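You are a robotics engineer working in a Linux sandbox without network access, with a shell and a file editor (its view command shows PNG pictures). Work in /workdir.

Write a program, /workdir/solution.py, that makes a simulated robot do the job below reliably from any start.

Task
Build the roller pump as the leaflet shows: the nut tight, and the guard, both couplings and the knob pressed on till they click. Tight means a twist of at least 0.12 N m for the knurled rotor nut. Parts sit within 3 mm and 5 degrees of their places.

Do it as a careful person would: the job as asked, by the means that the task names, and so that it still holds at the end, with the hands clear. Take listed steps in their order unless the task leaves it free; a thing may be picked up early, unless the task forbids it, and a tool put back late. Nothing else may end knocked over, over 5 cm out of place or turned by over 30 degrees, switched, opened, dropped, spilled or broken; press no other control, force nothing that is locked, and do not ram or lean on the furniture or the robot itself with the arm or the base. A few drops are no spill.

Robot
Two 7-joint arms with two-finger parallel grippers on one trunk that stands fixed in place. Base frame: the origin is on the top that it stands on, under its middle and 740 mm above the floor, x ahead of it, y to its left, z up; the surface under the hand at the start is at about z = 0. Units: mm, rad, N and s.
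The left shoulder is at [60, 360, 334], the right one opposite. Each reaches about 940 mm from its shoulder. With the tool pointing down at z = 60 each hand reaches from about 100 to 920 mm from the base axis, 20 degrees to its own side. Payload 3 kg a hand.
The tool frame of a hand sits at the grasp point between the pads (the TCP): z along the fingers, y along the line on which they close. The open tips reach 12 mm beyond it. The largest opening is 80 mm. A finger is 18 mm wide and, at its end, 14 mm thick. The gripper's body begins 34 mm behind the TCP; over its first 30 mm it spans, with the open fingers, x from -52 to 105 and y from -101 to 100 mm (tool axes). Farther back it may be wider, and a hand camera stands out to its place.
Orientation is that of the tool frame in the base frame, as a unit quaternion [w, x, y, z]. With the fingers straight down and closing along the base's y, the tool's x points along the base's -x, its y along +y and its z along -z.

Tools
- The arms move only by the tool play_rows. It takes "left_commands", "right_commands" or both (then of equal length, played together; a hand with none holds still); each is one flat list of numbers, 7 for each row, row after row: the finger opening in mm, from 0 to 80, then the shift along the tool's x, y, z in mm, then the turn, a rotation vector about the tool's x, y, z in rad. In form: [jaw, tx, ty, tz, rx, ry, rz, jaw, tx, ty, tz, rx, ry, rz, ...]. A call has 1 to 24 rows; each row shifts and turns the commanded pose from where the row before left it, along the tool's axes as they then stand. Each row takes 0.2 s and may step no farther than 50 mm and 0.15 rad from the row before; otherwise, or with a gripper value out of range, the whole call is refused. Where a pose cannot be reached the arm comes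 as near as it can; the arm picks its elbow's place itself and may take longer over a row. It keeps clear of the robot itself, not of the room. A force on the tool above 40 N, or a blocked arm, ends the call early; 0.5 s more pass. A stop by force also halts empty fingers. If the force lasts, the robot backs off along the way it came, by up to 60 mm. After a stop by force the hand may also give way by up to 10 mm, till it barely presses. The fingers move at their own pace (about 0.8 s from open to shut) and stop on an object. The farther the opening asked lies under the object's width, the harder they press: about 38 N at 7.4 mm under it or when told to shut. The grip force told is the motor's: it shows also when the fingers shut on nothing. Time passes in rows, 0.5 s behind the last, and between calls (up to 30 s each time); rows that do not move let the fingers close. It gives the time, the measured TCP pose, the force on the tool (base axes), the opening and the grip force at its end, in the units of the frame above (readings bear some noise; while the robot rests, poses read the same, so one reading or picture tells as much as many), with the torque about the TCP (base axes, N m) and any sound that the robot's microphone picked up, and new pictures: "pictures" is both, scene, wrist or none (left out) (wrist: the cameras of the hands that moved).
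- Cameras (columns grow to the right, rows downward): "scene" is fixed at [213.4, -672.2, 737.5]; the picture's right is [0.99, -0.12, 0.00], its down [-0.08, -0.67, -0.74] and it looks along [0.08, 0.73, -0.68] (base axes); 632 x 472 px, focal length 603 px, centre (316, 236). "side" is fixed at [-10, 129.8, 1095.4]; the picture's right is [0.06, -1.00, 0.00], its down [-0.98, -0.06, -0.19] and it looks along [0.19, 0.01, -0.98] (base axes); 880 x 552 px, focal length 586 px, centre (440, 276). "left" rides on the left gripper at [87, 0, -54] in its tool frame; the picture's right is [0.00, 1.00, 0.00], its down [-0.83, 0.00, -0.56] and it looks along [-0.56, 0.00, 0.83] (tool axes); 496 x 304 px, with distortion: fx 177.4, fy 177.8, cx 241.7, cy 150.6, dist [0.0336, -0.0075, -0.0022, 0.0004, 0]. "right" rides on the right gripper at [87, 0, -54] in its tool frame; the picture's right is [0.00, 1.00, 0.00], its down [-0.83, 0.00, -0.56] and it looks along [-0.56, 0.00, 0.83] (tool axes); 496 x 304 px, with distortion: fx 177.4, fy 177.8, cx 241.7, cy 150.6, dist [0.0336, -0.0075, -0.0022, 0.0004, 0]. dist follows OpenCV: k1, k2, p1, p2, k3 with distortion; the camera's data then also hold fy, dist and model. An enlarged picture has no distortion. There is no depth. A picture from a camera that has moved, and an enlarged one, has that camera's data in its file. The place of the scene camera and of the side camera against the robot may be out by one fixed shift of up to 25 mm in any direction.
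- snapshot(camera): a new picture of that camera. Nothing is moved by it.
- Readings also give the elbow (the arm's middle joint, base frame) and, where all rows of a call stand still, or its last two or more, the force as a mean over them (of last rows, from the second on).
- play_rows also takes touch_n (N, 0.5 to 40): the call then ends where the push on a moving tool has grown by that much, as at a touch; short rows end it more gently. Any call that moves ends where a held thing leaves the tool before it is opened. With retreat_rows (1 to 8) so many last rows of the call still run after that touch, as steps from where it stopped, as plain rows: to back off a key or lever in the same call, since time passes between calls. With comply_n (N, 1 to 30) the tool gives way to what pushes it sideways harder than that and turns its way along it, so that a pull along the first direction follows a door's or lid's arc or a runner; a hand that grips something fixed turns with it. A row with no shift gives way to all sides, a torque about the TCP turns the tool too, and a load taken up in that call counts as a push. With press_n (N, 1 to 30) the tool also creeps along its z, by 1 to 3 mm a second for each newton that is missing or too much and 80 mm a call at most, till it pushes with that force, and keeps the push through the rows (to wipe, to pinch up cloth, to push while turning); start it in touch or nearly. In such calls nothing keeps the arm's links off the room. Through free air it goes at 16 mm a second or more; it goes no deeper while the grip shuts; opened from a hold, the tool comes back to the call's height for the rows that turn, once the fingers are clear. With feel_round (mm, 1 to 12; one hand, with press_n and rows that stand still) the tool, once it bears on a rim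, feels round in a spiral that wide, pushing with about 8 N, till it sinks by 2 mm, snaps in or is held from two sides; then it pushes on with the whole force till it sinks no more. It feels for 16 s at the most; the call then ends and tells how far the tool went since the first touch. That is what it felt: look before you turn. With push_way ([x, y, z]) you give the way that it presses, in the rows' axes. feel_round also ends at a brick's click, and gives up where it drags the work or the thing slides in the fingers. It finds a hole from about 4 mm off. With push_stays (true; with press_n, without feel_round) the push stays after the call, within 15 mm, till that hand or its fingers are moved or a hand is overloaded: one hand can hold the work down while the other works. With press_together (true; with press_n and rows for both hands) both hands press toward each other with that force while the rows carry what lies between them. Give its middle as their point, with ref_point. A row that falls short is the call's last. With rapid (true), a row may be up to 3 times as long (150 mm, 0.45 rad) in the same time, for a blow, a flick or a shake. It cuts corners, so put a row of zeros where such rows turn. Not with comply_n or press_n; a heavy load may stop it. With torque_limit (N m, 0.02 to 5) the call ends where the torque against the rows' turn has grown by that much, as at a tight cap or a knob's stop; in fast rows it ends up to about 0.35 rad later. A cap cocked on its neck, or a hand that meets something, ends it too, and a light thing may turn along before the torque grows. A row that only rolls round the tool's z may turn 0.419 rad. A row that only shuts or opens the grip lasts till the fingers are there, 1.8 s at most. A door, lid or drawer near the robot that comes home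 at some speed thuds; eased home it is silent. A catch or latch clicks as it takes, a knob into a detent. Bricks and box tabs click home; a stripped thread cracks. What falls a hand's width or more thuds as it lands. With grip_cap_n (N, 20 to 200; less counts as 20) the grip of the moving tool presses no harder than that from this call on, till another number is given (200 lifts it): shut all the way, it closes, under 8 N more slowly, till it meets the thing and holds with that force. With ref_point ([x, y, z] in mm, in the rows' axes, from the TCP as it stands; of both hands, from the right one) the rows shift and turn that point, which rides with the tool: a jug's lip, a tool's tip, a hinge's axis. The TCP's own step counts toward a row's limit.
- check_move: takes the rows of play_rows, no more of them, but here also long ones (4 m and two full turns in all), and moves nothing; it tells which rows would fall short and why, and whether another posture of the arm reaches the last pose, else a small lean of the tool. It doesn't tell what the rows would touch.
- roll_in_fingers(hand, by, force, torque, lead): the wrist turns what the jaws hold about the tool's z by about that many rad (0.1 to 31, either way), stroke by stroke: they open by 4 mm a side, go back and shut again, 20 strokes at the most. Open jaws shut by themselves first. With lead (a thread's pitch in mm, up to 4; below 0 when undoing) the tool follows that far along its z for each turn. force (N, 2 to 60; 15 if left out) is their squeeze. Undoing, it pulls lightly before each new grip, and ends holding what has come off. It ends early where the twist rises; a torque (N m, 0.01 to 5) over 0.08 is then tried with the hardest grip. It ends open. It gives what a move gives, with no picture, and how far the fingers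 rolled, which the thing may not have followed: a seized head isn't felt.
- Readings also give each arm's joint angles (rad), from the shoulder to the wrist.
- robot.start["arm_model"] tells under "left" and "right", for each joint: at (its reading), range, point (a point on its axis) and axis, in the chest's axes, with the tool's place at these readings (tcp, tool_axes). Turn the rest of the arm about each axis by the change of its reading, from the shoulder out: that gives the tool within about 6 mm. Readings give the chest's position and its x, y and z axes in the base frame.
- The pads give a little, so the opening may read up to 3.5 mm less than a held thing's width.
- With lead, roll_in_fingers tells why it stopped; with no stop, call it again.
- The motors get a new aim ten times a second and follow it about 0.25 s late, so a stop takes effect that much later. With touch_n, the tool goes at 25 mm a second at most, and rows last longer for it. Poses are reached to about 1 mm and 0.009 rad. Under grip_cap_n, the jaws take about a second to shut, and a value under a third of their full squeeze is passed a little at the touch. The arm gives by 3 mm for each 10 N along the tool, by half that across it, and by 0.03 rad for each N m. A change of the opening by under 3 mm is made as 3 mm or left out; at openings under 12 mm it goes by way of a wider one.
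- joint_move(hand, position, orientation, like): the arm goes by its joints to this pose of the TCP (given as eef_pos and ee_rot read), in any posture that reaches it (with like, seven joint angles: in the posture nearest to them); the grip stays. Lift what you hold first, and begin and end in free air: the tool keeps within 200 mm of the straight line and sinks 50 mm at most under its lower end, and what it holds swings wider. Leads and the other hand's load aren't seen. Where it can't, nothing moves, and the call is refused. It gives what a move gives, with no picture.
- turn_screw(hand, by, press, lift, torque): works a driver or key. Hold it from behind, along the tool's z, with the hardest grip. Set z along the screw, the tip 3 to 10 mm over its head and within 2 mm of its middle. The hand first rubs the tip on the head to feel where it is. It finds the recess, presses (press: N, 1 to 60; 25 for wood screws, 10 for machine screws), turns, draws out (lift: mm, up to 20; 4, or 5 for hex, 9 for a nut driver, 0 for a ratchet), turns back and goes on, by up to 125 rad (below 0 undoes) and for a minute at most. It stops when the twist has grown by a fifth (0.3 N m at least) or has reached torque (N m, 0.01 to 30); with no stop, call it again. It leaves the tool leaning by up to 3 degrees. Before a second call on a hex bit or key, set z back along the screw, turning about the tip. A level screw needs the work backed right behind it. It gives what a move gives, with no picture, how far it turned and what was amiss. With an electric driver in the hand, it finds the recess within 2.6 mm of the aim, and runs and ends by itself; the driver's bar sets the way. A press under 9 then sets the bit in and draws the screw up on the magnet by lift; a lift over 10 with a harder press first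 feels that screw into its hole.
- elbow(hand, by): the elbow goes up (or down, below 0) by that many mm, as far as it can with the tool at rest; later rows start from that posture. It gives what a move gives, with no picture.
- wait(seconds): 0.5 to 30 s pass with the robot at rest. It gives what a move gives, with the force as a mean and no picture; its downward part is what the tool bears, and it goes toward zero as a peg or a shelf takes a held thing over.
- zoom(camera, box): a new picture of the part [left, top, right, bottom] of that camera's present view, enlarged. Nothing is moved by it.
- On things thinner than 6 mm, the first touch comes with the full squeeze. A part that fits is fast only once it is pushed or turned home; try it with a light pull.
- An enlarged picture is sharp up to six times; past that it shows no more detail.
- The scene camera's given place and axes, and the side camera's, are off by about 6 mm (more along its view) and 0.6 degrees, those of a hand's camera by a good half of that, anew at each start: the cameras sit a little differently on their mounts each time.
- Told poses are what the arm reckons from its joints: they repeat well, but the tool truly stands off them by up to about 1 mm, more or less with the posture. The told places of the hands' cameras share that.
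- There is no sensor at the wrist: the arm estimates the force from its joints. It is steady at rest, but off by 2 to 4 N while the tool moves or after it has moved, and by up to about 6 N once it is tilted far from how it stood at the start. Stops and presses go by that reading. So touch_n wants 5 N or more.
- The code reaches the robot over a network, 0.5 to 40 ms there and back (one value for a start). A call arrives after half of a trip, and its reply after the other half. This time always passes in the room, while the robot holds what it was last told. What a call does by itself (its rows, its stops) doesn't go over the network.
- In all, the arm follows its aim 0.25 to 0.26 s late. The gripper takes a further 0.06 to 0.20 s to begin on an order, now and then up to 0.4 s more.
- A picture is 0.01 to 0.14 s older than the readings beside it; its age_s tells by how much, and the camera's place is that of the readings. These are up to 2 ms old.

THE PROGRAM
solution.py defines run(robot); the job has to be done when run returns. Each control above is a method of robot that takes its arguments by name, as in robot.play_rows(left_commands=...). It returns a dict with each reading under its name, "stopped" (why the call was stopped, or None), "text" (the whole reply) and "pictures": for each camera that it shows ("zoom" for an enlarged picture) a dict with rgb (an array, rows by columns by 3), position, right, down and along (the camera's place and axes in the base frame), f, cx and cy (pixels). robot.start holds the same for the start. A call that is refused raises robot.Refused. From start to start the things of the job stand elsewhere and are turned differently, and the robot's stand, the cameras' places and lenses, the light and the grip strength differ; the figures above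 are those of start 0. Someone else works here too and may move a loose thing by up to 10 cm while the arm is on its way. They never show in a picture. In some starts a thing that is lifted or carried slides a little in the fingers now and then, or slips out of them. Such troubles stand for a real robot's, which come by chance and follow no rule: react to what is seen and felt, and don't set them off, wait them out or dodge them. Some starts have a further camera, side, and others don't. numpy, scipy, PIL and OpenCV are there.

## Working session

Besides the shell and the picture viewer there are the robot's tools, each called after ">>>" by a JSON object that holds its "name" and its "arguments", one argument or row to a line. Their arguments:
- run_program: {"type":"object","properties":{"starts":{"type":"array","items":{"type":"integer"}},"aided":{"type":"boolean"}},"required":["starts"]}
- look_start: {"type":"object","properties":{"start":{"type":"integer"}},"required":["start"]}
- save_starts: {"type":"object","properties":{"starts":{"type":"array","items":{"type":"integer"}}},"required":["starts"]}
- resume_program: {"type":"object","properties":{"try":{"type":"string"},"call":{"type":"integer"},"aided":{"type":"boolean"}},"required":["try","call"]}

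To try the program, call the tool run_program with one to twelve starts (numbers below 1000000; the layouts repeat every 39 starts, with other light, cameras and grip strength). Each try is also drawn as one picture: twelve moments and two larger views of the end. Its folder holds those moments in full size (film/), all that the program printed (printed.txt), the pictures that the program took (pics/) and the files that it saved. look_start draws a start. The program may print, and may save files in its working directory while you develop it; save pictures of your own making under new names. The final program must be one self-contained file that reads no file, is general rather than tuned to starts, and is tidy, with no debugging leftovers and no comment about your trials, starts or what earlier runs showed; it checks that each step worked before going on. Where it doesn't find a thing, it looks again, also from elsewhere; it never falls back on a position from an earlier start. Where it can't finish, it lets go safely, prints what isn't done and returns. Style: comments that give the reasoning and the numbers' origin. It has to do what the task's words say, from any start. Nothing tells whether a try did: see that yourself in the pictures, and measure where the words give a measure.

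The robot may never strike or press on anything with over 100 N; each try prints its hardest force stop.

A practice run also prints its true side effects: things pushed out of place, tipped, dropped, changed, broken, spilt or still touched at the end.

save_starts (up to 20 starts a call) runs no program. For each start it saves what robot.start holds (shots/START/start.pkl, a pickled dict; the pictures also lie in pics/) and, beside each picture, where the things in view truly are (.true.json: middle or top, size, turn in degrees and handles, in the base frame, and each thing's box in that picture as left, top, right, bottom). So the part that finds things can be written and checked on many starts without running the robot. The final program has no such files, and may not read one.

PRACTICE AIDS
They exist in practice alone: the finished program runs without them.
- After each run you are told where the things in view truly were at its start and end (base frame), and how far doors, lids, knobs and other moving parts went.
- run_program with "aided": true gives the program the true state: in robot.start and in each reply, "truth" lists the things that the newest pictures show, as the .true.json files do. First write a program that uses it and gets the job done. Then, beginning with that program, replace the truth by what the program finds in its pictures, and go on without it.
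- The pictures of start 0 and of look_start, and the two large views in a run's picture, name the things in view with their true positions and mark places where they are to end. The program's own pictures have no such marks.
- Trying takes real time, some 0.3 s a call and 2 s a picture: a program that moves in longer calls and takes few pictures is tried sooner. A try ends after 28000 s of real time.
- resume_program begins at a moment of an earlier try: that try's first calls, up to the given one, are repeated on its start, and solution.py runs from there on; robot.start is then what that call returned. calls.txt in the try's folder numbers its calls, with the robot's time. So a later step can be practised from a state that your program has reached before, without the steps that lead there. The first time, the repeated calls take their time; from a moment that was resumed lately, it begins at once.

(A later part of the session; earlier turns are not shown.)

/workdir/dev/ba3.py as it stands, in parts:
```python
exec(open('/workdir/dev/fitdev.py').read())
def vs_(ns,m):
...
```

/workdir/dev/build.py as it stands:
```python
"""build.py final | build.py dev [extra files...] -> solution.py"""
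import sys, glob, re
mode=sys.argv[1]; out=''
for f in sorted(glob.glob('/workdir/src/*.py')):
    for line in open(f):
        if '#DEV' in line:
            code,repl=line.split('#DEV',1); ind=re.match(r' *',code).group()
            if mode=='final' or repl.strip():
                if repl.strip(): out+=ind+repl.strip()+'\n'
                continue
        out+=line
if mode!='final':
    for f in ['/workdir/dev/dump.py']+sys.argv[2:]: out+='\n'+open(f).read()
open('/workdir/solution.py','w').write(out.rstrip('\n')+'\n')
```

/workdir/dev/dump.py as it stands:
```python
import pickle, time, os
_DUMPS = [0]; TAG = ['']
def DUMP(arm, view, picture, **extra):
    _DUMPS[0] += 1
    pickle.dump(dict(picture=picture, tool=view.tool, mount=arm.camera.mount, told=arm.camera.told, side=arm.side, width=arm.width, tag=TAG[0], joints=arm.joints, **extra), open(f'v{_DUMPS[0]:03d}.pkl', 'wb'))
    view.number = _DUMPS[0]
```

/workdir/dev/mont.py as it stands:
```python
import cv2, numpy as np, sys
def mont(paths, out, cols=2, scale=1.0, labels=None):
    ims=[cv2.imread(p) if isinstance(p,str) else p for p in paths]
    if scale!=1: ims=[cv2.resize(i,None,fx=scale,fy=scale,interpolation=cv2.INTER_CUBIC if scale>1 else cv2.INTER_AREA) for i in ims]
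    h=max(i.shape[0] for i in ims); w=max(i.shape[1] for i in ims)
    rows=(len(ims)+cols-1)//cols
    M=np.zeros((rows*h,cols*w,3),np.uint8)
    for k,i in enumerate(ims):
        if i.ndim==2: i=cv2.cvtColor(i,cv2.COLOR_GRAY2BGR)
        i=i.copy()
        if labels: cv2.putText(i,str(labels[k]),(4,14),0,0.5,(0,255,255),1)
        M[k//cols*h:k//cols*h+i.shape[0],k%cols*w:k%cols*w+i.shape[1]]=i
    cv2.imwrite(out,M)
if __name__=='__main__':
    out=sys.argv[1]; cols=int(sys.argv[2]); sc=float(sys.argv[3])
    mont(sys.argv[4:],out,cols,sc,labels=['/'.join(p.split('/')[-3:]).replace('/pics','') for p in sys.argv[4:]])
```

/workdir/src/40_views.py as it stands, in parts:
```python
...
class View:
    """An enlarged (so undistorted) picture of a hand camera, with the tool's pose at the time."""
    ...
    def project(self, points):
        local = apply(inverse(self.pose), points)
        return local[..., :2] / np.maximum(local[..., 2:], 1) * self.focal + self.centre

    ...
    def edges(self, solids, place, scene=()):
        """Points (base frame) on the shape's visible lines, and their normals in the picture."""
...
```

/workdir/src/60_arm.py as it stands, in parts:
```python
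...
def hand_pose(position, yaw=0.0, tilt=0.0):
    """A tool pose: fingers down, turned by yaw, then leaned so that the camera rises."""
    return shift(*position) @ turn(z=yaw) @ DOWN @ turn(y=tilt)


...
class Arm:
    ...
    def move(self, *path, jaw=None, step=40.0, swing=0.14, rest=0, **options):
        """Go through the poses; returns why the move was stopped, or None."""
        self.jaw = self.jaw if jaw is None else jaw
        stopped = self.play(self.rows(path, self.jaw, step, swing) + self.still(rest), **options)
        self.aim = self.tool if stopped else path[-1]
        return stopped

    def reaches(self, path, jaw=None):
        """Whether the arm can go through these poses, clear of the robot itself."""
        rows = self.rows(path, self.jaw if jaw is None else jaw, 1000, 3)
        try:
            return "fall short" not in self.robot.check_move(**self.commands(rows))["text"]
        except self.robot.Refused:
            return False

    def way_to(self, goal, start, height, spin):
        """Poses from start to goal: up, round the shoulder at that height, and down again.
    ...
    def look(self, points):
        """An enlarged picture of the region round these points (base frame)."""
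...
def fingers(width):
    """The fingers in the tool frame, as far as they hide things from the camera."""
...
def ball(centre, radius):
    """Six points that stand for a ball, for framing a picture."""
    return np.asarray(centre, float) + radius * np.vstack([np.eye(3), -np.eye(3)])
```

```bash
cd /workdir && cat > dev/lib.py <<'E'
"""Loads the program's own code for offline use, plus helpers."""
import sys, glob, pickle, json, os, time, subprocess
import numpy as np, cv2
np.set_printoptions(precision=2, suppress=True, linewidth=200)
sys.path.insert(0, '/workdir/dev')
from mont import mont
_src = ''
import re
for _f in sorted(glob.glob('/workdir/src/*.py')):
    _t = ''
    for _l in open(_f):
        if '#DEV' in _l:
            _c, _r = _l.split('#DEV', 1)
            _l = re.match(r' *', _c).group() + (_r.strip() or 'pass') + '\n'
        _t += _l
    exec(compile(_t, _f, 'exec'))
class Cam: pass
def load(path, camera=None):
    d = pickle.load(open(path, 'rb'))
    if camera is None:
        camera = Cam(); camera.mount = d['mount'].copy(); camera.told = d['told']
    v = View(d['picture'], d['tool'], camera, [(fingers(d['width']), d['tool'])]); v.d = d; v.path = path
    return v
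def loadrun(run, tag=None, side=None):
    out = []
    for p in sorted(glob.glob(f'/workdir/runs/{run}/v*.pkl')):
        v = load(p)
        if (tag is None or tag in v.d['tag']) and side in (None, v.d['side']): out.append(v)
    return out
def truth(start):
    things = {}
    for p in glob.glob(f'/workdir/shots/{start % 39}/pics/*.true.json'):
        for th in json.load(open(p))['things']: things[(th['name'], tuple(th['centre']))] = th
    return list(things.values())
def bgr(v): return v.rgb[:, :, ::-1].copy()
def draw(v, solids, place, im=None, scene=(), colour=(0, 255, 0), scale=1):
    if im is None:
        im = bgr(v)
        if scale != 1: im = cv2.resize(im, None, fx=scale, fy=scale, interpolation=cv2.INTER_CUBIC)
    P, _ = v.edges(solids, place, scene)
    for u in (v.project(P) + 0.5) * scale - 0.5: cv2.circle(im, tuple(np.round(u * 16).astype(int)), 10, colour, -1, cv2.LINE_AA, 4)
    return im
E
python3 - <<'E'
exec(open('/workdir/dev/lib.py').read())
vs=loadrun('010_start8')
mont([bgr(vs[i]) for i in (4,9,1,2,5,8)],'/workdir/view/a.png',2,1.0)
for v in vs: print(v.rgb.shape, round(v.focal), v.eye)
E
```

```text
(305, 496, 3) 380 [335.52 259.79 506.65]
(305, 496, 3) 455 [335.52 259.8  506.65]
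(305, 496, 3) 385 [335.52 259.8  506.65]
(305, 496, 3) 455 [335.52 259.8  506.65]
(305, 496, 3) 182 [335.52 259.81 506.65]
(305, 496, 3) 383 [ 334.93 -260.14  505.5 ]
(305, 496, 3) 455 [ 334.93 -260.14  505.5 ]
(305, 496, 3) 380 [ 334.93 -260.14  505.5 ]
(305, 496, 3) 451 [ 334.93 -260.14  505.5 ]
(305, 496, 3) 182 [ 334.93 -260.14  505.5 ]
```

View /workdir/view/a.png

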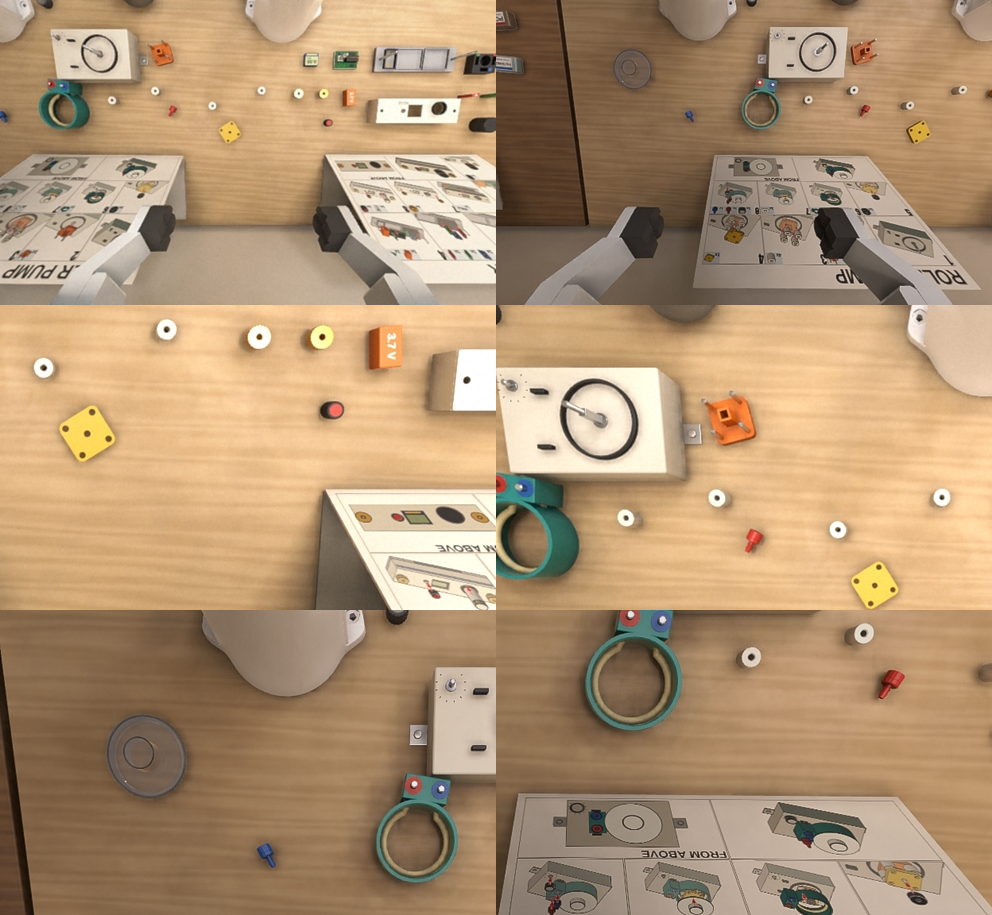

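```bash
cd /workdir && cat > dev/x_survey.py <<'E'
def run(robot):
    arms = {s: Arm(robot, s) for s in ('left', 'right')}
    for side, sg in (('left', 1), ('right', -1)):
        a = arms[side]
        g = hand_pose((430, sg * 230, 420), 0, 0.65)
        path = a.way_to(g, a.aim, 400, 0)
        ok = a.reaches(path); s = a.move(*path, rest=1)
        if not ok or s: print(side, ok, s, a.tool[:3, 3].round(), a.joints)
    for side, sg in (('left', 1), ('right', -1)):
        a = arms[side]
        TAG[0] = 'survey'
        for y in (410, 70):
            for x in (120, 420):
                a.look([[x + dx, sg * y + dy, 0] for dx in (-160, 160) for dy in (-200, 200)])
        TAG[0] = 'whole'
        a.look(ball([300, sg * 200, 0], 900))
E
python3 dev/build.py dev dev/x_survey.py && python3 dev/mock.py
```

```text
mock ok 2
```

>>> {"name": "run_program", "arguments": {
  "starts": [2,4,8,14,19,20,23,35,38,9]
}}

```text
start 2: the program ran to its end; ended at 5 s after 14 calls; force stops 0; side effects: none; picture: runs/012_start2/film.png
truly, at the start (base frame, mm): pump rotor middle [492.0, 146.0, 16.0], turned 94.0 degrees; nylon roller middle [446.0, 66.0, 9.0], turned 122.0 degrees; nylon roller middle [354.0, 48.0, 9.0], turned -59.0 degrees; nylon roller middle [242.0, 61.0, 9.0], turned 34.0 degrees; nylon roller middle [398.0, 265.0, 9.0], turned -4.0 degrees; rotor plate middle [180.0, -54.0, 4.0], turned -65.0 degrees; hose cassette middle [392.0, -76.0, 25.0], turned 46.0 degrees; knurled rotor nut middle [54.0, -105.0, 7.0], turned -86.0 degrees; rotor guard middle [359.0, -339.0, 12.0], turned 1.0 degrees; inlet coupling middle [202.0, -272.0, 9.0], turned 154.0 degrees; outlet coupling middle [503.0, -507.0, 9.0], turned 100.0 degrees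; speed knob middle [327.0, -468.0, 9.0], turned 173.0 degrees; pump leaflet middle [617.0, -179.0, 133.0], turned -88.0 degrees
truly, at the end (base frame, mm): pump rotor middle [492.0, 146.0, 16.0], turned 94.0 degrees; nylon roller middle [446.0, 66.0, 9.0], turned 122.0 degrees; nylon roller middle [354.0, 48.0, 9.0], turned -59.0 degrees; nylon roller middle [242.0, 61.0, 9.0], turned 34.0 degrees; nylon roller middle [398.0, 265.0, 9.0], turned -4.0 degrees; rotor plate middle [180.0, -54.0, 4.0], turned -65.0 degrees; hose cassette middle [392.0, -76.0, 25.0], turned 46.0 degrees; knurled rotor nut middle [54.0, -105.0, 7.0], turned -86.0 degrees; rotor guard middle [359.0, -339.0, 12.0], turned 1.0 degrees; inlet coupling middle [202.0, -272.0, 9.0], turned 154.0 degrees; outlet coupling middle [503.0, -507.0, 9.0], turned 100.0 degrees; speed knob middle [327.0, -468.0, 9.0], turned 173.0 degrees; pump leaflet middle [617.0, -179.0, 133.0], turned -88.0 degrees; thumb nut middle [360.0, 355.0, 9.0], turned 90.0 degrees

start 4: the program ran to its end; ended at 5 s after 14 calls; force stops 0; side effects: none; picture: runs/012_start4/film.png
truly, at the start (base frame, mm): pump rotor middle [328.0, 338.0, 16.0], turned -13.0 degrees; nylon roller middle [262.0, -116.0, 9.0], turned 23.0 degrees; nylon roller middle [146.0, 272.0, 9.0], turned 43.0 degrees; nylon roller middle [348.0, -176.0, 9.0], turned 28.0 degrees; nylon roller middle [498.0, 296.0, 9.0], turned 157.0 degrees; rotor plate middle [341.0, 223.0, 4.0], turned 97.0 degrees; hose cassette middle [71.0, 144.0, 25.0], turned -49.0 degrees; knurled rotor nut middle [423.0, 135.0, 7.0], turned 169.0 degrees; rotor guard middle [123.0, -170.0, 12.0], turned 85.0 degrees; inlet coupling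 middle [455.0, -26.0, 9.0], turned -112.0 degrees; outlet coupling middle [123.0, -18.0, 9.0], turned 59.0 degrees; speed knob middle [310.0, -130.0, 9.0], turned -2.0 degrees; pump leaflet middle [598.0, -74.0, 133.0], turned -92.0 degrees; thumb nut middle [360.0, 555.0, 9.0], turned 90.0 degrees; reading knob middle [435.0, 640.0, 9.0], turned 90.0 degrees; thumb nut middle [360.0, 620.0, 9.0], turned 90.0 degrees
truly, at the end (base frame, mm): pump rotor middle [328.0, 338.0, 16.0], turned -13.0 degrees; nylon roller middle [262.0, -116.0, 9.0], turned 23.0 degrees; nylon roller middle [146.0, 272.0, 9.0], turned 43.0 degrees; nylon roller middle [348.0, -176.0, 9.0], turned 28.0 degrees; nylon roller middle [498.0, 296.0, 9.0], turned 157.0 degrees; rotor plate middle [341.0, 223.0, 4.0], turned 97.0 degrees; hose cassette middle [71.0, 144.0, 25.0], turned -49.0 degrees; knurled rotor nut middle [423.0, 135.0, 7.0], turned 169.0 degrees; rotor guard middle [123.0, -170.0, 12.0], turned 85.0 degrees; inlet coupling middle [455.0, -26.0, 9.0], turned -112.0 degrees; outlet coupling middle [123.0, -18.0, 9.0], turned 59.0 degrees; speed knob middle [310.0, -130.0, 9.0], turned -2.0 degrees; pump leaflet middle [598.0, -74.0, 133.0], turned -92.0 degrees

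start 8: the program ran to its end; ended at 4 s after 14 calls; force stops 0; side effects: none; picture: runs/012_start8/film.png
truly, at the start (base frame, mm): pump rotor middle [161.0, 52.0, 16.0], turned 14.0 degrees; nylon roller middle [254.0, 33.0, 9.0], turned -67.0 degrees; nylon roller middle [278.0, -81.0, 9.0], turned -131.0 degrees; nylon roller middle [252.0, 309.0, 9.0], turned 25.0 degrees; nylon roller middle [291.0, 181.0, 9.0], turned 92.0 degrees; rotor plate middle [361.0, 225.0, 4.0], turned 32.0 degrees; hose cassette middle [292.0, -202.0, 25.0], turned 171.0 degrees; knurled rotor nut middle [11.0, 256.0, 7.0], turned -16.0 degrees; rotor guard middle [202.0, -531.0, 12.0], turned -112.0 degrees; inlet coupling middle [321.0, -387.0, 9.0], turned 27.0 degrees; outlet coupling middle [306.0, 70.0, 9.0], turned -30.0 degrees; speed knob middle [40.0, -229.0, 9.0], turned 152.0 degrees; pump leaflet middle [521.0, -116.0, 133.0], turned -90.0 degrees
truly, at the end (base frame, mm): pump rotor middle [161.0, 52.0, 16.0], turned 14.0 degrees; nylon roller middle [254.0, 33.0, 9.0], turned -67.0 degrees; nylon roller middle [278.0, -81.0, 9.0], turned -131.0 degrees; nylon roller middle [252.0, 309.0, 9.0], turned 25.0 degrees; nylon roller middle [291.0, 181.0, 9.0], turned 92.0 degrees; rotor plate middle [361.0, 225.0, 4.0], turned 32.0 degrees; hose cassette middle [292.0, -202.0, 25.0], turned 171.0 degrees; knurled rotor nut middle [11.0, 256.0, 7.0], turned -16.0 degrees; rotor guard middle [202.0, -531.0, 12.0], turned -112.0 degrees; inlet coupling middle [321.0, -387.0, 9.0], turned 27.0 degrees; outlet coupling middle [306.0, 70.0, 9.0], turned -30.0 degrees; speed knob middle [40.0, -229.0, 9.0], turned 152.0 degrees; pump leaflet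 middle [521.0, -116.0, 133.0], turned -90.0 degrees

start 14: the program ran to its end; ended at 4 s after 14 calls; force stops 0; side effects: none; picture: runs/012_start14/film.png
truly, at the start (base frame, mm): pump rotor middle [204.0, 200.0, 16.0], turned -18.0 degrees; nylon roller middle [326.0, 156.0, 9.0], turned 114.0 degrees; nylon roller middle [457.0, 78.0, 9.0], turned 64.0 degrees; nylon roller middle [384.0, 155.0, 9.0], turned 133.0 degrees; nylon roller middle [85.0, 48.0, 9.0], turned -128.0 degrees; rotor plate middle [282.0, 366.0, 4.0], turned 179.0 degrees; hose cassette middle [418.0, -109.0, 25.0], turned -135.0 degrees; knurled rotor nut middle [380.0, 2.0, 7.0], turned -105.0 degrees; rotor guard middle [142.0, -185.0, 12.0], turned -51.0 degrees; inlet coupling middle [258.0, -222.0, 9.0], turned -17.0 degrees; outlet coupling middle [430.0, -231.0, 9.0], turned 172.0 degrees; speed knob middle [303.0, -431.0, 9.0], turned 14.0 degrees; pump leaflet middle [619.0, -88.0, 133.0], turned -92.0 degrees
truly, at the end (base frame, mm): pump rotor middle [204.0, 200.0, 16.0], turned -18.0 degrees; nylon roller middle [326.0, 156.0, 9.0], turned 114.0 degrees; nylon roller middle [457.0, 78.0, 9.0], turned 64.0 degrees; nylon roller middle [384.0, 155.0, 9.0], turned 133.0 degrees; nylon roller middle [85.0, 48.0, 9.0], turned -128.0 degrees; rotor plate middle [282.0, 366.0, 4.0], turned 179.0 degrees; hose cassette middle [418.0, -109.0, 25.0], turned -135.0 degrees; knurled rotor nut middle [380.0, 2.0, 7.0], turned -105.0 degrees; rotor guard middle [142.0, -185.0, 12.0], turned -51.0 degrees; inlet coupling middle [258.0, -222.0, 9.0], turned -17.0 degrees; outlet coupling middle [430.0, -231.0, 9.0], turned 172.0 degrees; speed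 knob middle [303.0, -431.0, 9.0], turned 14.0 degrees; pump leaflet middle [619.0, -88.0, 133.0], turned -92.0 degrees

start 19: the program ran to its end; ended at 5 s after 14 calls; force stops 0; side effects: none; picture: runs/012_start19/film.png
truly, at the start (base frame, mm): pump rotor middle [128.0, -143.0, 16.0], turned -116.0 degrees; nylon roller middle [26.0, 207.0, 9.0], turned -101.0 degrees; nylon roller middle [338.0, 68.0, 9.0], turned -117.0 degrees; nylon roller middle [336.0, 159.0, 9.0], turned 50.0 degrees; nylon roller middle [245.0, 158.0, 9.0], turned 35.0 degrees; rotor plate middle [192.0, 282.0, 4.0], turned 8.0 degrees; hose cassette middle [362.0, -36.0, 25.0], turned 147.0 degrees; knurled rotor nut middle [314.0, 270.0, 7.0], turned -4.0 degrees; rotor guard middle [481.0, -221.0, 12.0], turned -64.0 degrees; inlet coupling middle [406.0, 91.0, 9.0], turned 75.0 degrees; outlet coupling middle [321.0, -166.0, 9.0], turned -118.0 degrees; speed knob middle [243.0, -257.0, 9.0], turned 133.0 degrees; pump leaflet middle [557.0, 131.0, 133.0], turned -92.0 degrees; thumb nut middle [310.0, 505.0, 9.0], turned 90.0 degrees
truly, at the end (base frame, mm): pump rotor middle [128.0, -143.0, 16.0], turned -116.0 degrees; nylon roller middle [26.0, 207.0, 9.0], turned -101.0 degrees; nylon roller middle [338.0, 68.0, 9.0], turned -117.0 degrees; nylon roller middle [336.0, 159.0, 9.0], turned 50.0 degrees; nylon roller middle [245.0, 158.0, 9.0], turned 35.0 degrees; rotor plate middle [192.0, 282.0, 4.0], turned 8.0 degrees; hose cassette middle [362.0, -36.0, 25.0], turned 147.0 degrees; knurled rotor nut middle [314.0, 270.0, 7.0], turned -4.0 degrees; rotor guard middle [481.0, -221.0, 12.0], turned -64.0 degrees; inlet coupling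 middle [406.0, 91.0, 9.0], turned 75.0 degrees; outlet coupling middle [321.0, -166.0, 9.0], turned -118.0 degrees; speed knob middle [243.0, -257.0, 9.0], turned 133.0 degrees; pump leaflet middle [557.0, 131.0, 133.0], turned -92.0 degrees

start 20: the program ran to its end; ended at 6 s after 14 calls; force stops 0; side effects: none; picture: runs/012_start20/film.png
truly, at the start (base frame, mm): pump rotor middle [163.0, 76.0, 16.0], turned 88.0 degrees; nylon roller middle [348.0, 477.0, 9.0], turned 65.0 degrees; nylon roller middle [178.0, 201.0, 9.0], turned -154.0 degrees; nylon roller middle [95.0, 197.0, 9.0], turned -128.0 degrees; nylon roller middle [375.0, 233.0, 9.0], turned -130.0 degrees; rotor plate middle [191.0, 371.0, 4.0], turned 28.0 degrees; hose cassette middle [303.0, 382.0, 25.0], turned 92.0 degrees; knurled rotor nut middle [425.0, 413.0, 7.0], turned -83.0 degrees; rotor guard middle [214.0, -107.0, 12.0], turned -133.0 degrees; inlet coupling middle [193.0, 250.0, 9.0], turned 52.0 degrees; outlet coupling middle [299.0, -244.0, 9.0], turned -44.0 degrees; speed knob middle [488.0, -178.0, 9.0], turned 28.0 degrees; pump leaflet middle [574.0, 199.0, 133.0], turned -90.0 degrees; thumb nut middle [360.0, 655.0, 9.0], turned 90.0 degrees; thumb nut middle [360.0, 720.0, 9.0], turned 90.0 degrees; reading knob middle [435.0, 740.0, 9.0], turned 90.0 degrees
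truly, at the end (base frame, mm): pump rotor middle [163.0, 76.0, 16.0], turned 88.0 degrees; nylon roller middle [348.0, 477.0, 9.0], turned 65.0 degrees; nylon roller middle [178.0, 201.0, 9.0], turned -154.0 degrees; nylon roller middle [95.0, 197.0, 9.0], turned -128.0 degrees; nylon roller middle [375.0, 233.0, 9.0], turned -130.0 degrees; rotor plate middle [191.0, 371.0, 4.0], turned 28.0 degrees; hose cassette middle [303.0, 382.0, 25.0], turned 92.0 degrees; knurled rotor nut middle [425.0, 413.0, 7.0], turned -83.0 degrees; rotor guard middle [214.0, -107.0, 12.0], turned -133.0 degrees; inlet coupling middle [193.0, 250.0, 9.0], turned 52.0 degrees; outlet coupling middle [299.0, -244.0, 9.0], turned -44.0 degrees; speed knob middle [488.0, -178.0, 9.0], turned 28.0 degrees; pump leaflet middle [574.0, 199.0, 133.0], turned -90.0 degrees

start 23: the program ran to its end; ended at 4 s after 14 calls; force stops 0; side effects: none; picture: runs/012_start23/film.png
truly, at the start (base frame, mm): pump rotor middle [540.0, 224.0, 16.0], turned 24.0 degrees; nylon roller middle [94.0, 200.0, 9.0], turned -159.0 degrees; nylon roller middle [422.0, 246.0, 9.0], turned 7.0 degrees; nylon roller middle [356.0, -148.0, 9.0], turned -77.0 degrees; nylon roller middle [268.0, 249.0, 9.0], turned 12.0 degrees; rotor plate middle [335.0, 118.0, 4.0], turned 123.0 degrees; hose cassette middle [143.0, 91.0, 25.0], turned 149.0 degrees; knurled rotor nut middle [508.0, 290.0, 7.0], turned 71.0 degrees; rotor guard middle [210.0, -314.0, 12.0], turned -89.0 degrees; inlet coupling middle [456.0, 144.0, 9.0], turned -57.0 degrees; outlet coupling middle [245.0, -149.0, 9.0], turned -180.0 degrees; speed knob middle [391.0, -214.0, 9.0], turned 59.0 degrees;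 pump leaflet middle [604.0, -133.0, 133.0], turned -92.0 degrees; thumb nut middle [360.0, 455.0, 9.0], turned 90.0 degrees; reading knob middle [435.0, 540.0, 9.0], turned 90.0 degrees; thumb nut middle [360.0, 520.0, 9.0], turned 90.0 degrees
truly, at the end (base frame, mm): pump rotor middle [540.0, 224.0, 16.0], turned 24.0 degrees; nylon roller middle [94.0, 200.0, 9.0], turned -159.0 degrees; nylon roller middle [422.0, 246.0, 9.0], turned 7.0 degrees; nylon roller middle [356.0, -148.0, 9.0], turned -77.0 degrees; nylon roller middle [268.0, 249.0, 9.0], turned 12.0 degrees; rotor plate middle [335.0, 118.0, 4.0], turned 123.0 degrees; hose cassette middle [143.0, 91.0, 25.0], turned 149.0 degrees; knurled rotor nut middle [508.0, 290.0, 7.0], turned 71.0 degrees; rotor guard middle [210.0, -314.0, 12.0], turned -89.0 degrees; inlet coupling middle [456.0, 144.0, 9.0], turned -57.0 degrees; outlet coupling middle [245.0, -149.0, 9.0], turned -180.0 degrees; speed knob middle [391.0, -214.0, 9.0], turned 59.0 degrees; pump leaflet middle [604.0, -133.0, 133.0], turned -92.0 degrees

start 35: the program ran to its end; ended at 5 s after 14 calls; force stops 0; side effects: none; picture: runs/012_start35/film.png
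truly, at the start (base frame, mm): pump rotor middle [145.0, 199.0, 16.0], turned -95.0 degrees; nylon roller middle [76.0, 162.0, 9.0], turned -51.0 degrees; nylon roller middle [215.0, 311.0, 9.0], turned 14.0 degrees; nylon roller middle [209.0, 249.0, 9.0], turned -127.0 degrees; nylon roller middle [215.0, 193.0, 9.0], turned 137.0 degrees; rotor plate middle [346.0, 304.0, 4.0], turned -52.0 degrees; hose cassette middle [303.0, -66.0, 25.0], turned -84.0 degrees; knurled rotor nut middle [218.0, 142.0, 7.0], turned 154.0 degrees; rotor guard middle [65.0, -158.0, 12.0], turned 88.0 degrees; inlet coupling middle [252.0, -247.0, 9.0], turned 29.0 degrees; outlet coupling middle [203.0, -154.0, 9.0], turned 175.0 degrees; speed knob middle [156.0, -189.0, 9.0], turned 160.0 degrees; pump leaflet middle [514.0, -39.0, 133.0], turned -94.0 degrees
truly, at the end (base frame, mm): pump rotor middle [145.0, 199.0, 16.0], turned -95.0 degrees; nylon roller middle [76.0, 162.0, 9.0], turned -51.0 degrees; nylon roller middle [215.0, 311.0, 9.0], turned 14.0 degrees; nylon roller middle [209.0, 249.0, 9.0], turned -127.0 degrees; nylon roller middle [215.0, 193.0, 9.0], turned 137.0 degrees; rotor plate middle [346.0, 304.0, 4.0], turned -52.0 degrees; hose cassette middle [303.0, -66.0, 25.0], turned -84.0 degrees; knurled rotor nut middle [218.0, 142.0, 7.0], turned 154.0 degrees; rotor guard middle [65.0, -158.0, 12.0], turned 88.0 degrees; inlet coupling middle [252.0, -247.0, 9.0], turned 29.0 degrees; outlet coupling middle [203.0, -154.0, 9.0], turned 175.0 degrees; speed knob middle [156.0, -189.0, 9.0], turned 160.0 degrees; pump leaflet middle [514.0, -39.0, 133.0], turned -94.0 degrees

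start 38: the program ran to its end; ended at 5 s after 14 calls; force stops 0; side effects: none; picture: runs/012_start38/film.png
truly, at the start (base frame, mm): pump rotor middle [93.0, -37.0, 16.0], turned 60.0 degrees; nylon roller middle [170.0, 23.0, 9.0], turned 66.0 degrees; nylon roller middle [369.0, -103.0, 9.0], turned -168.0 degrees; nylon roller middle [328.0, 114.0, 9.0], turned -31.0 degrees; nylon roller middle [112.0, 207.0, 9.0], turned 78.0 degrees; rotor plate middle [319.0, 253.0, 4.0], turned -156.0 degrees; hose cassette middle [453.0, -48.0, 25.0], turned 89.0 degrees; knurled rotor nut middle [472.0, 89.0, 7.0], turned 175.0 degrees; rotor guard middle [235.0, -237.0, 12.0], turned -54.0 degrees; inlet coupling middle [501.0, -359.0, 9.0], turned -133.0 degrees; outlet coupling middle [360.0, -328.0, 9.0], turned -28.0 degrees; speed knob middle [433.0, -165.0, 9.0], turned -77.0 degrees; pump leaflet middle [619.0, -63.0, 133.0], turned -90.0 degrees
truly, at the end (base frame, mm): pump rotor middle [93.0, -37.0, 16.0], turned 60.0 degrees; nylon roller middle [170.0, 23.0, 9.0], turned 66.0 degrees; nylon roller middle [369.0, -103.0, 9.0], turned -168.0 degrees; nylon roller middle [328.0, 114.0, 9.0], turned -31.0 degrees; nylon roller middle [112.0, 207.0, 9.0], turned 78.0 degrees; rotor plate middle [319.0, 253.0, 4.0], turned -156.0 degrees; hose cassette middle [453.0, -48.0, 25.0], turned 89.0 degrees; knurled rotor nut middle [472.0, 89.0, 7.0], turned 175.0 degrees; rotor guard middle [235.0, -237.0, 12.0], turned -54.0 degrees; inlet coupling middle [501.0, -359.0, 9.0], turned -133.0 degrees; outlet coupling middle [360.0, -328.0, 9.0], turned -28.0 degrees; speed knob middle [433.0, -165.0, 9.0], turned -77.0 degrees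; pump leaflet middle [619.0, -63.0, 133.0], turned -90.0 degrees

start 9: the program ran to its end; ended at 5 s after 14 calls; force stops 0; side effects: none; picture: runs/012_start9/film.png
truly, at the start (base frame, mm): pump rotor middle [465.0, 164.0, 16.0], turned 122.0 degrees; nylon roller middle [405.0, -15.0, 9.0], turned 168.0 degrees; nylon roller middle [382.0, 54.0, 9.0], turned 176.0 degrees; nylon roller middle [461.0, 78.0, 9.0], turned 76.0 degrees; nylon roller middle [352.0, -24.0, 9.0], turned -138.0 degrees; rotor plate middle [172.0, 95.0, 4.0], turned -43.0 degrees; hose cassette middle [426.0, -156.0, 25.0], turned -85.0 degrees; knurled rotor nut middle [278.0, 19.0, 7.0], turned 73.0 degrees; rotor guard middle [175.0, -456.0, 12.0], turned -92.0 degrees; inlet coupling middle [361.0, -331.0, 9.0], turned -104.0 degrees; outlet coupling middle [180.0, -271.0, 9.0], turned -112.0 degrees; speed knob middle [303.0, -531.0, 9.0], turned 164.0 degrees; pump leaflet middle [619.0, -150.0, 133.0], turned -90.0 degrees; thumb nut middle [360.0, 355.0, 9.0], turned 90.0 degrees
truly, at the end (base frame, mm): pump rotor middle [465.0, 164.0, 16.0], turned 122.0 degrees; nylon roller middle [405.0, -15.0, 9.0], turned 168.0 degrees; nylon roller middle [382.0, 54.0, 9.0], turned 176.0 degrees; nylon roller middle [461.0, 78.0, 9.0], turned 76.0 degrees; nylon roller middle [352.0, -24.0, 9.0], turned -138.0 degrees; rotor plate middle [172.0, 95.0, 4.0], turned -43.0 degrees; hose cassette middle [426.0, -156.0, 25.0], turned -85.0 degrees; knurled rotor nut middle [278.0, 19.0, 7.0], turned 73.0 degrees; rotor guard middle [175.0, -456.0, 12.0], turned -92.0 degrees; inlet coupling middle [361.0, -331.0, 9.0], turned -104.0 degrees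; outlet coupling middle [180.0, -271.0, 9.0], turned -112.0 degrees; speed knob middle [303.0, -531.0, 9.0], turned 164.0 degrees; pump leaflet middle [619.0, -150.0, 133.0], turned -90.0 degrees; thumb nut middle [360.0, 355.0, 9.0], turned 90.0 degrees
```

```bash
cd /workdir && python3 - <<'E'
exec(open('/workdir/dev/lib.py').read())
ims=[]
for s in (8,20,23,35):
    ims+= [bgr(v) for v in loadrun(f'012_start{s}','whole')]
mont(ims,'/workdir/view/a.png',2,1.0)
E
```

```text
(no output)
```

View /workdir/view/a.png

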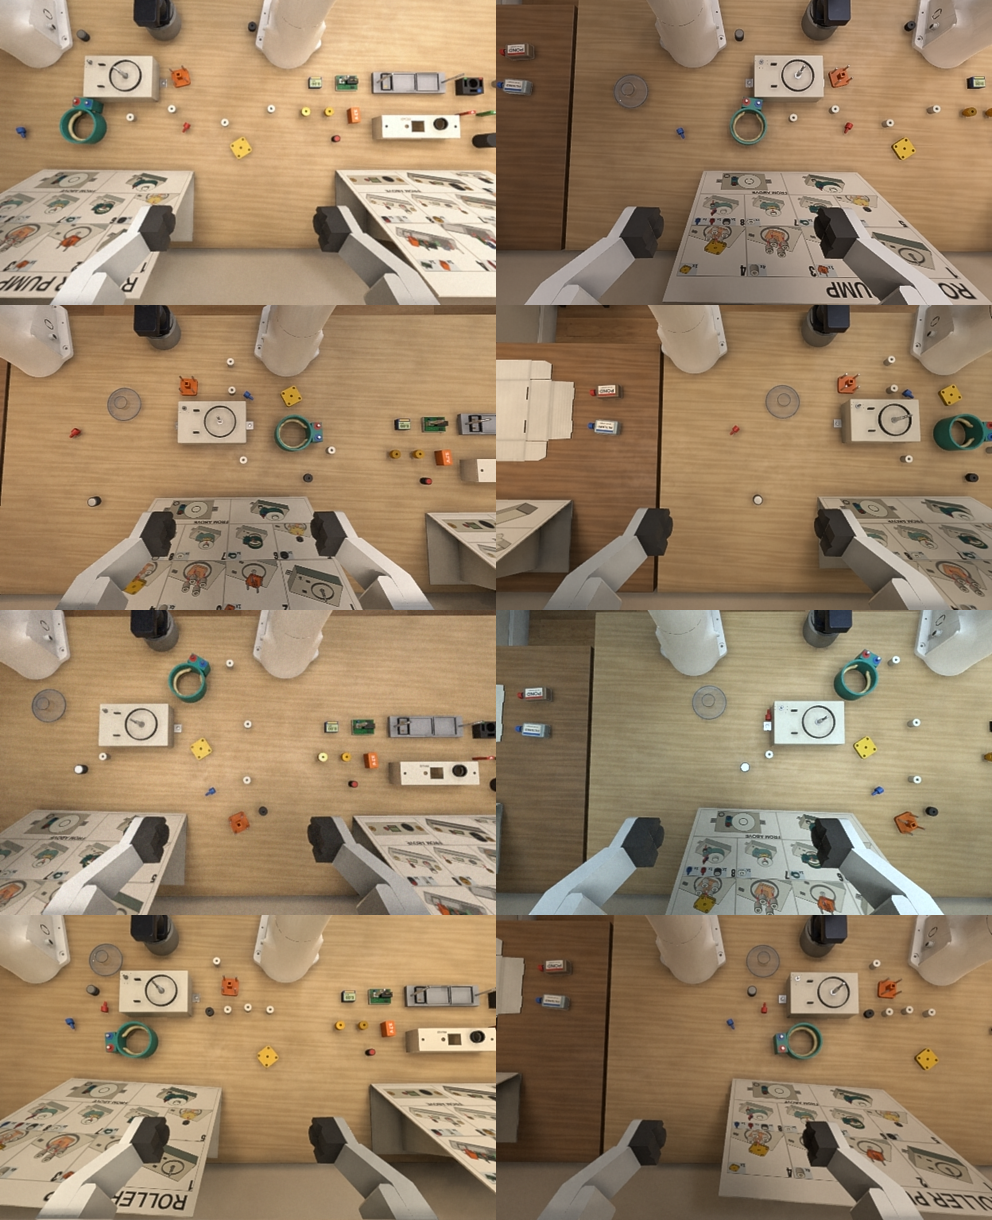

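```bash
cd /workdir && python3 - <<'E'
exec(open('/workdir/dev/lib.py').read())
vs=loadrun('011_start1')
print([(i+1,v.d['tag'],round(v.focal)) for i,v in enumerate(vs)])
mont([bgr(vs[i]) for i in (0,3,4,7,8,11,16,19,20,23)],'/workdir/view/a.png',2,1.0)
E
ls runs/00*/pics | head -150 | tr '\n' ' '
```

```text
[(1, 'rotor', 1005), (2, 'rotor', 632), (3, 'rotor', 632), (4, 'rotor', 637), (5, 'nut', 980), (6, 'nut', 628), (7, 'nut', 628), (8, 'nut', 637), (9, 'plate', 1002), (10, 'plate', 632), (11, 'plate', 632), (12, 'plate', 637), (13, 'roller', 990), (14, 'roller', 642), (15, 'roller', 642), (16, 'roller', 637), (17, 'cassette', 518), (18, 'cassette', 332), (19, 'cassette', 332), (20, 'cassette', 326), (21, 'guard', 645), (22, 'guard', 421), (23, 'guard', 421), (24, 'guard', 422)]
runs/003_start0/pics: 000_left.json 000_left.png 000_right.json 000_right.png 000_scene.json 000_scene.png 000_side.json 000_side.png 002_right.json 002_right.png 002_scene.json 002_scene.png 003_zoom.json 003_zoom.png 004_zoom.json 004_zoom.png 005_zoom.json 005_zoom.png 006_zoom.json 006_zoom.png 007_zoom.json 007_zoom.png 008_zoom.json 008_zoom.png 009_right.json 009_right.png  runs/004_start0/pics: 000_left.json 000_left.png 000_right.json 000_right.png 000_scene.json 000_scene.png 000_side.json 000_side.png 002_right.json 002_right.png 003_zoom.json 003_zoom.png 004_zoom.json 004_zoom.png 005_zoom.json 005_zoom.png 006_zoom.json 006_zoom.png 007_zoom.json 007_zoom.png 008_zoom.json 008_zoom.png 009_zoom.json 009_zoom.png 010_zoom.json 010_zoom.png 011_zoom.json 011_zoom.png 012_zoom.json 012_zoom.png 013_zoom.json 013_zoom.png 014_zoom.json 014_zoom.png  runs/005_start1/pics: 000_left.json 000_left.png 000_right.json 000_right.png 000_scene.json 000_scene.png 000_side.json 000_side.png 003_zoom.json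 003_zoom.png 004_zoom.json 004_zoom.png 007_zoom.json 007_zoom.png 008_zoom.json 008_zoom.png 010_zoom.json 010_zoom.png 011_zoom.json 011_zoom.png  runs/006_start0/pics: 000_left.json 000_left.png 000_right.json 000_right.png 000_scene.json 000_scene.png 000_side.json 000_side.png 004_zoom.json 004_zoom.png 005_zoom.json 005_zoom.png 008_zoom.json 008_zoom.png 009_zoom.json 009_zoom.png 011_zoom.json 011_zoom.png 013_zoom.json 013_zoom.png 017_zoom.json 017_zoom.png 018_zoom.json 018_zoom.png 020_zoom.json 020_zoom.png 021_zoom.json 021_zoom.png 023_zoom.json 023_zoom.png 024_zoom.json 024_zoom.png 027_zoom.json 027_zoom.png 028_zoom.json 028_zoom.png 030_zoom.json 030_zoom.png 031_zoom.json 031_zoom.png 033_zoom.json 033_zoom.png 034_zoom.json 034_zoom.png 037_zoom.json 037_zoom.png 038_zoom.json 038_zoom.png 040_zoom.json 040_zoom.png 041_zoom.json 041_zoom.png 043_zoom.json 043_zoom.png 044_zoom.json 044_zoom.png 047_zoom.json 047_zoom.png 048_zoom.json 048_zoom.png 050_zoom.json 050_zoom.png 051_zoom.json 
```

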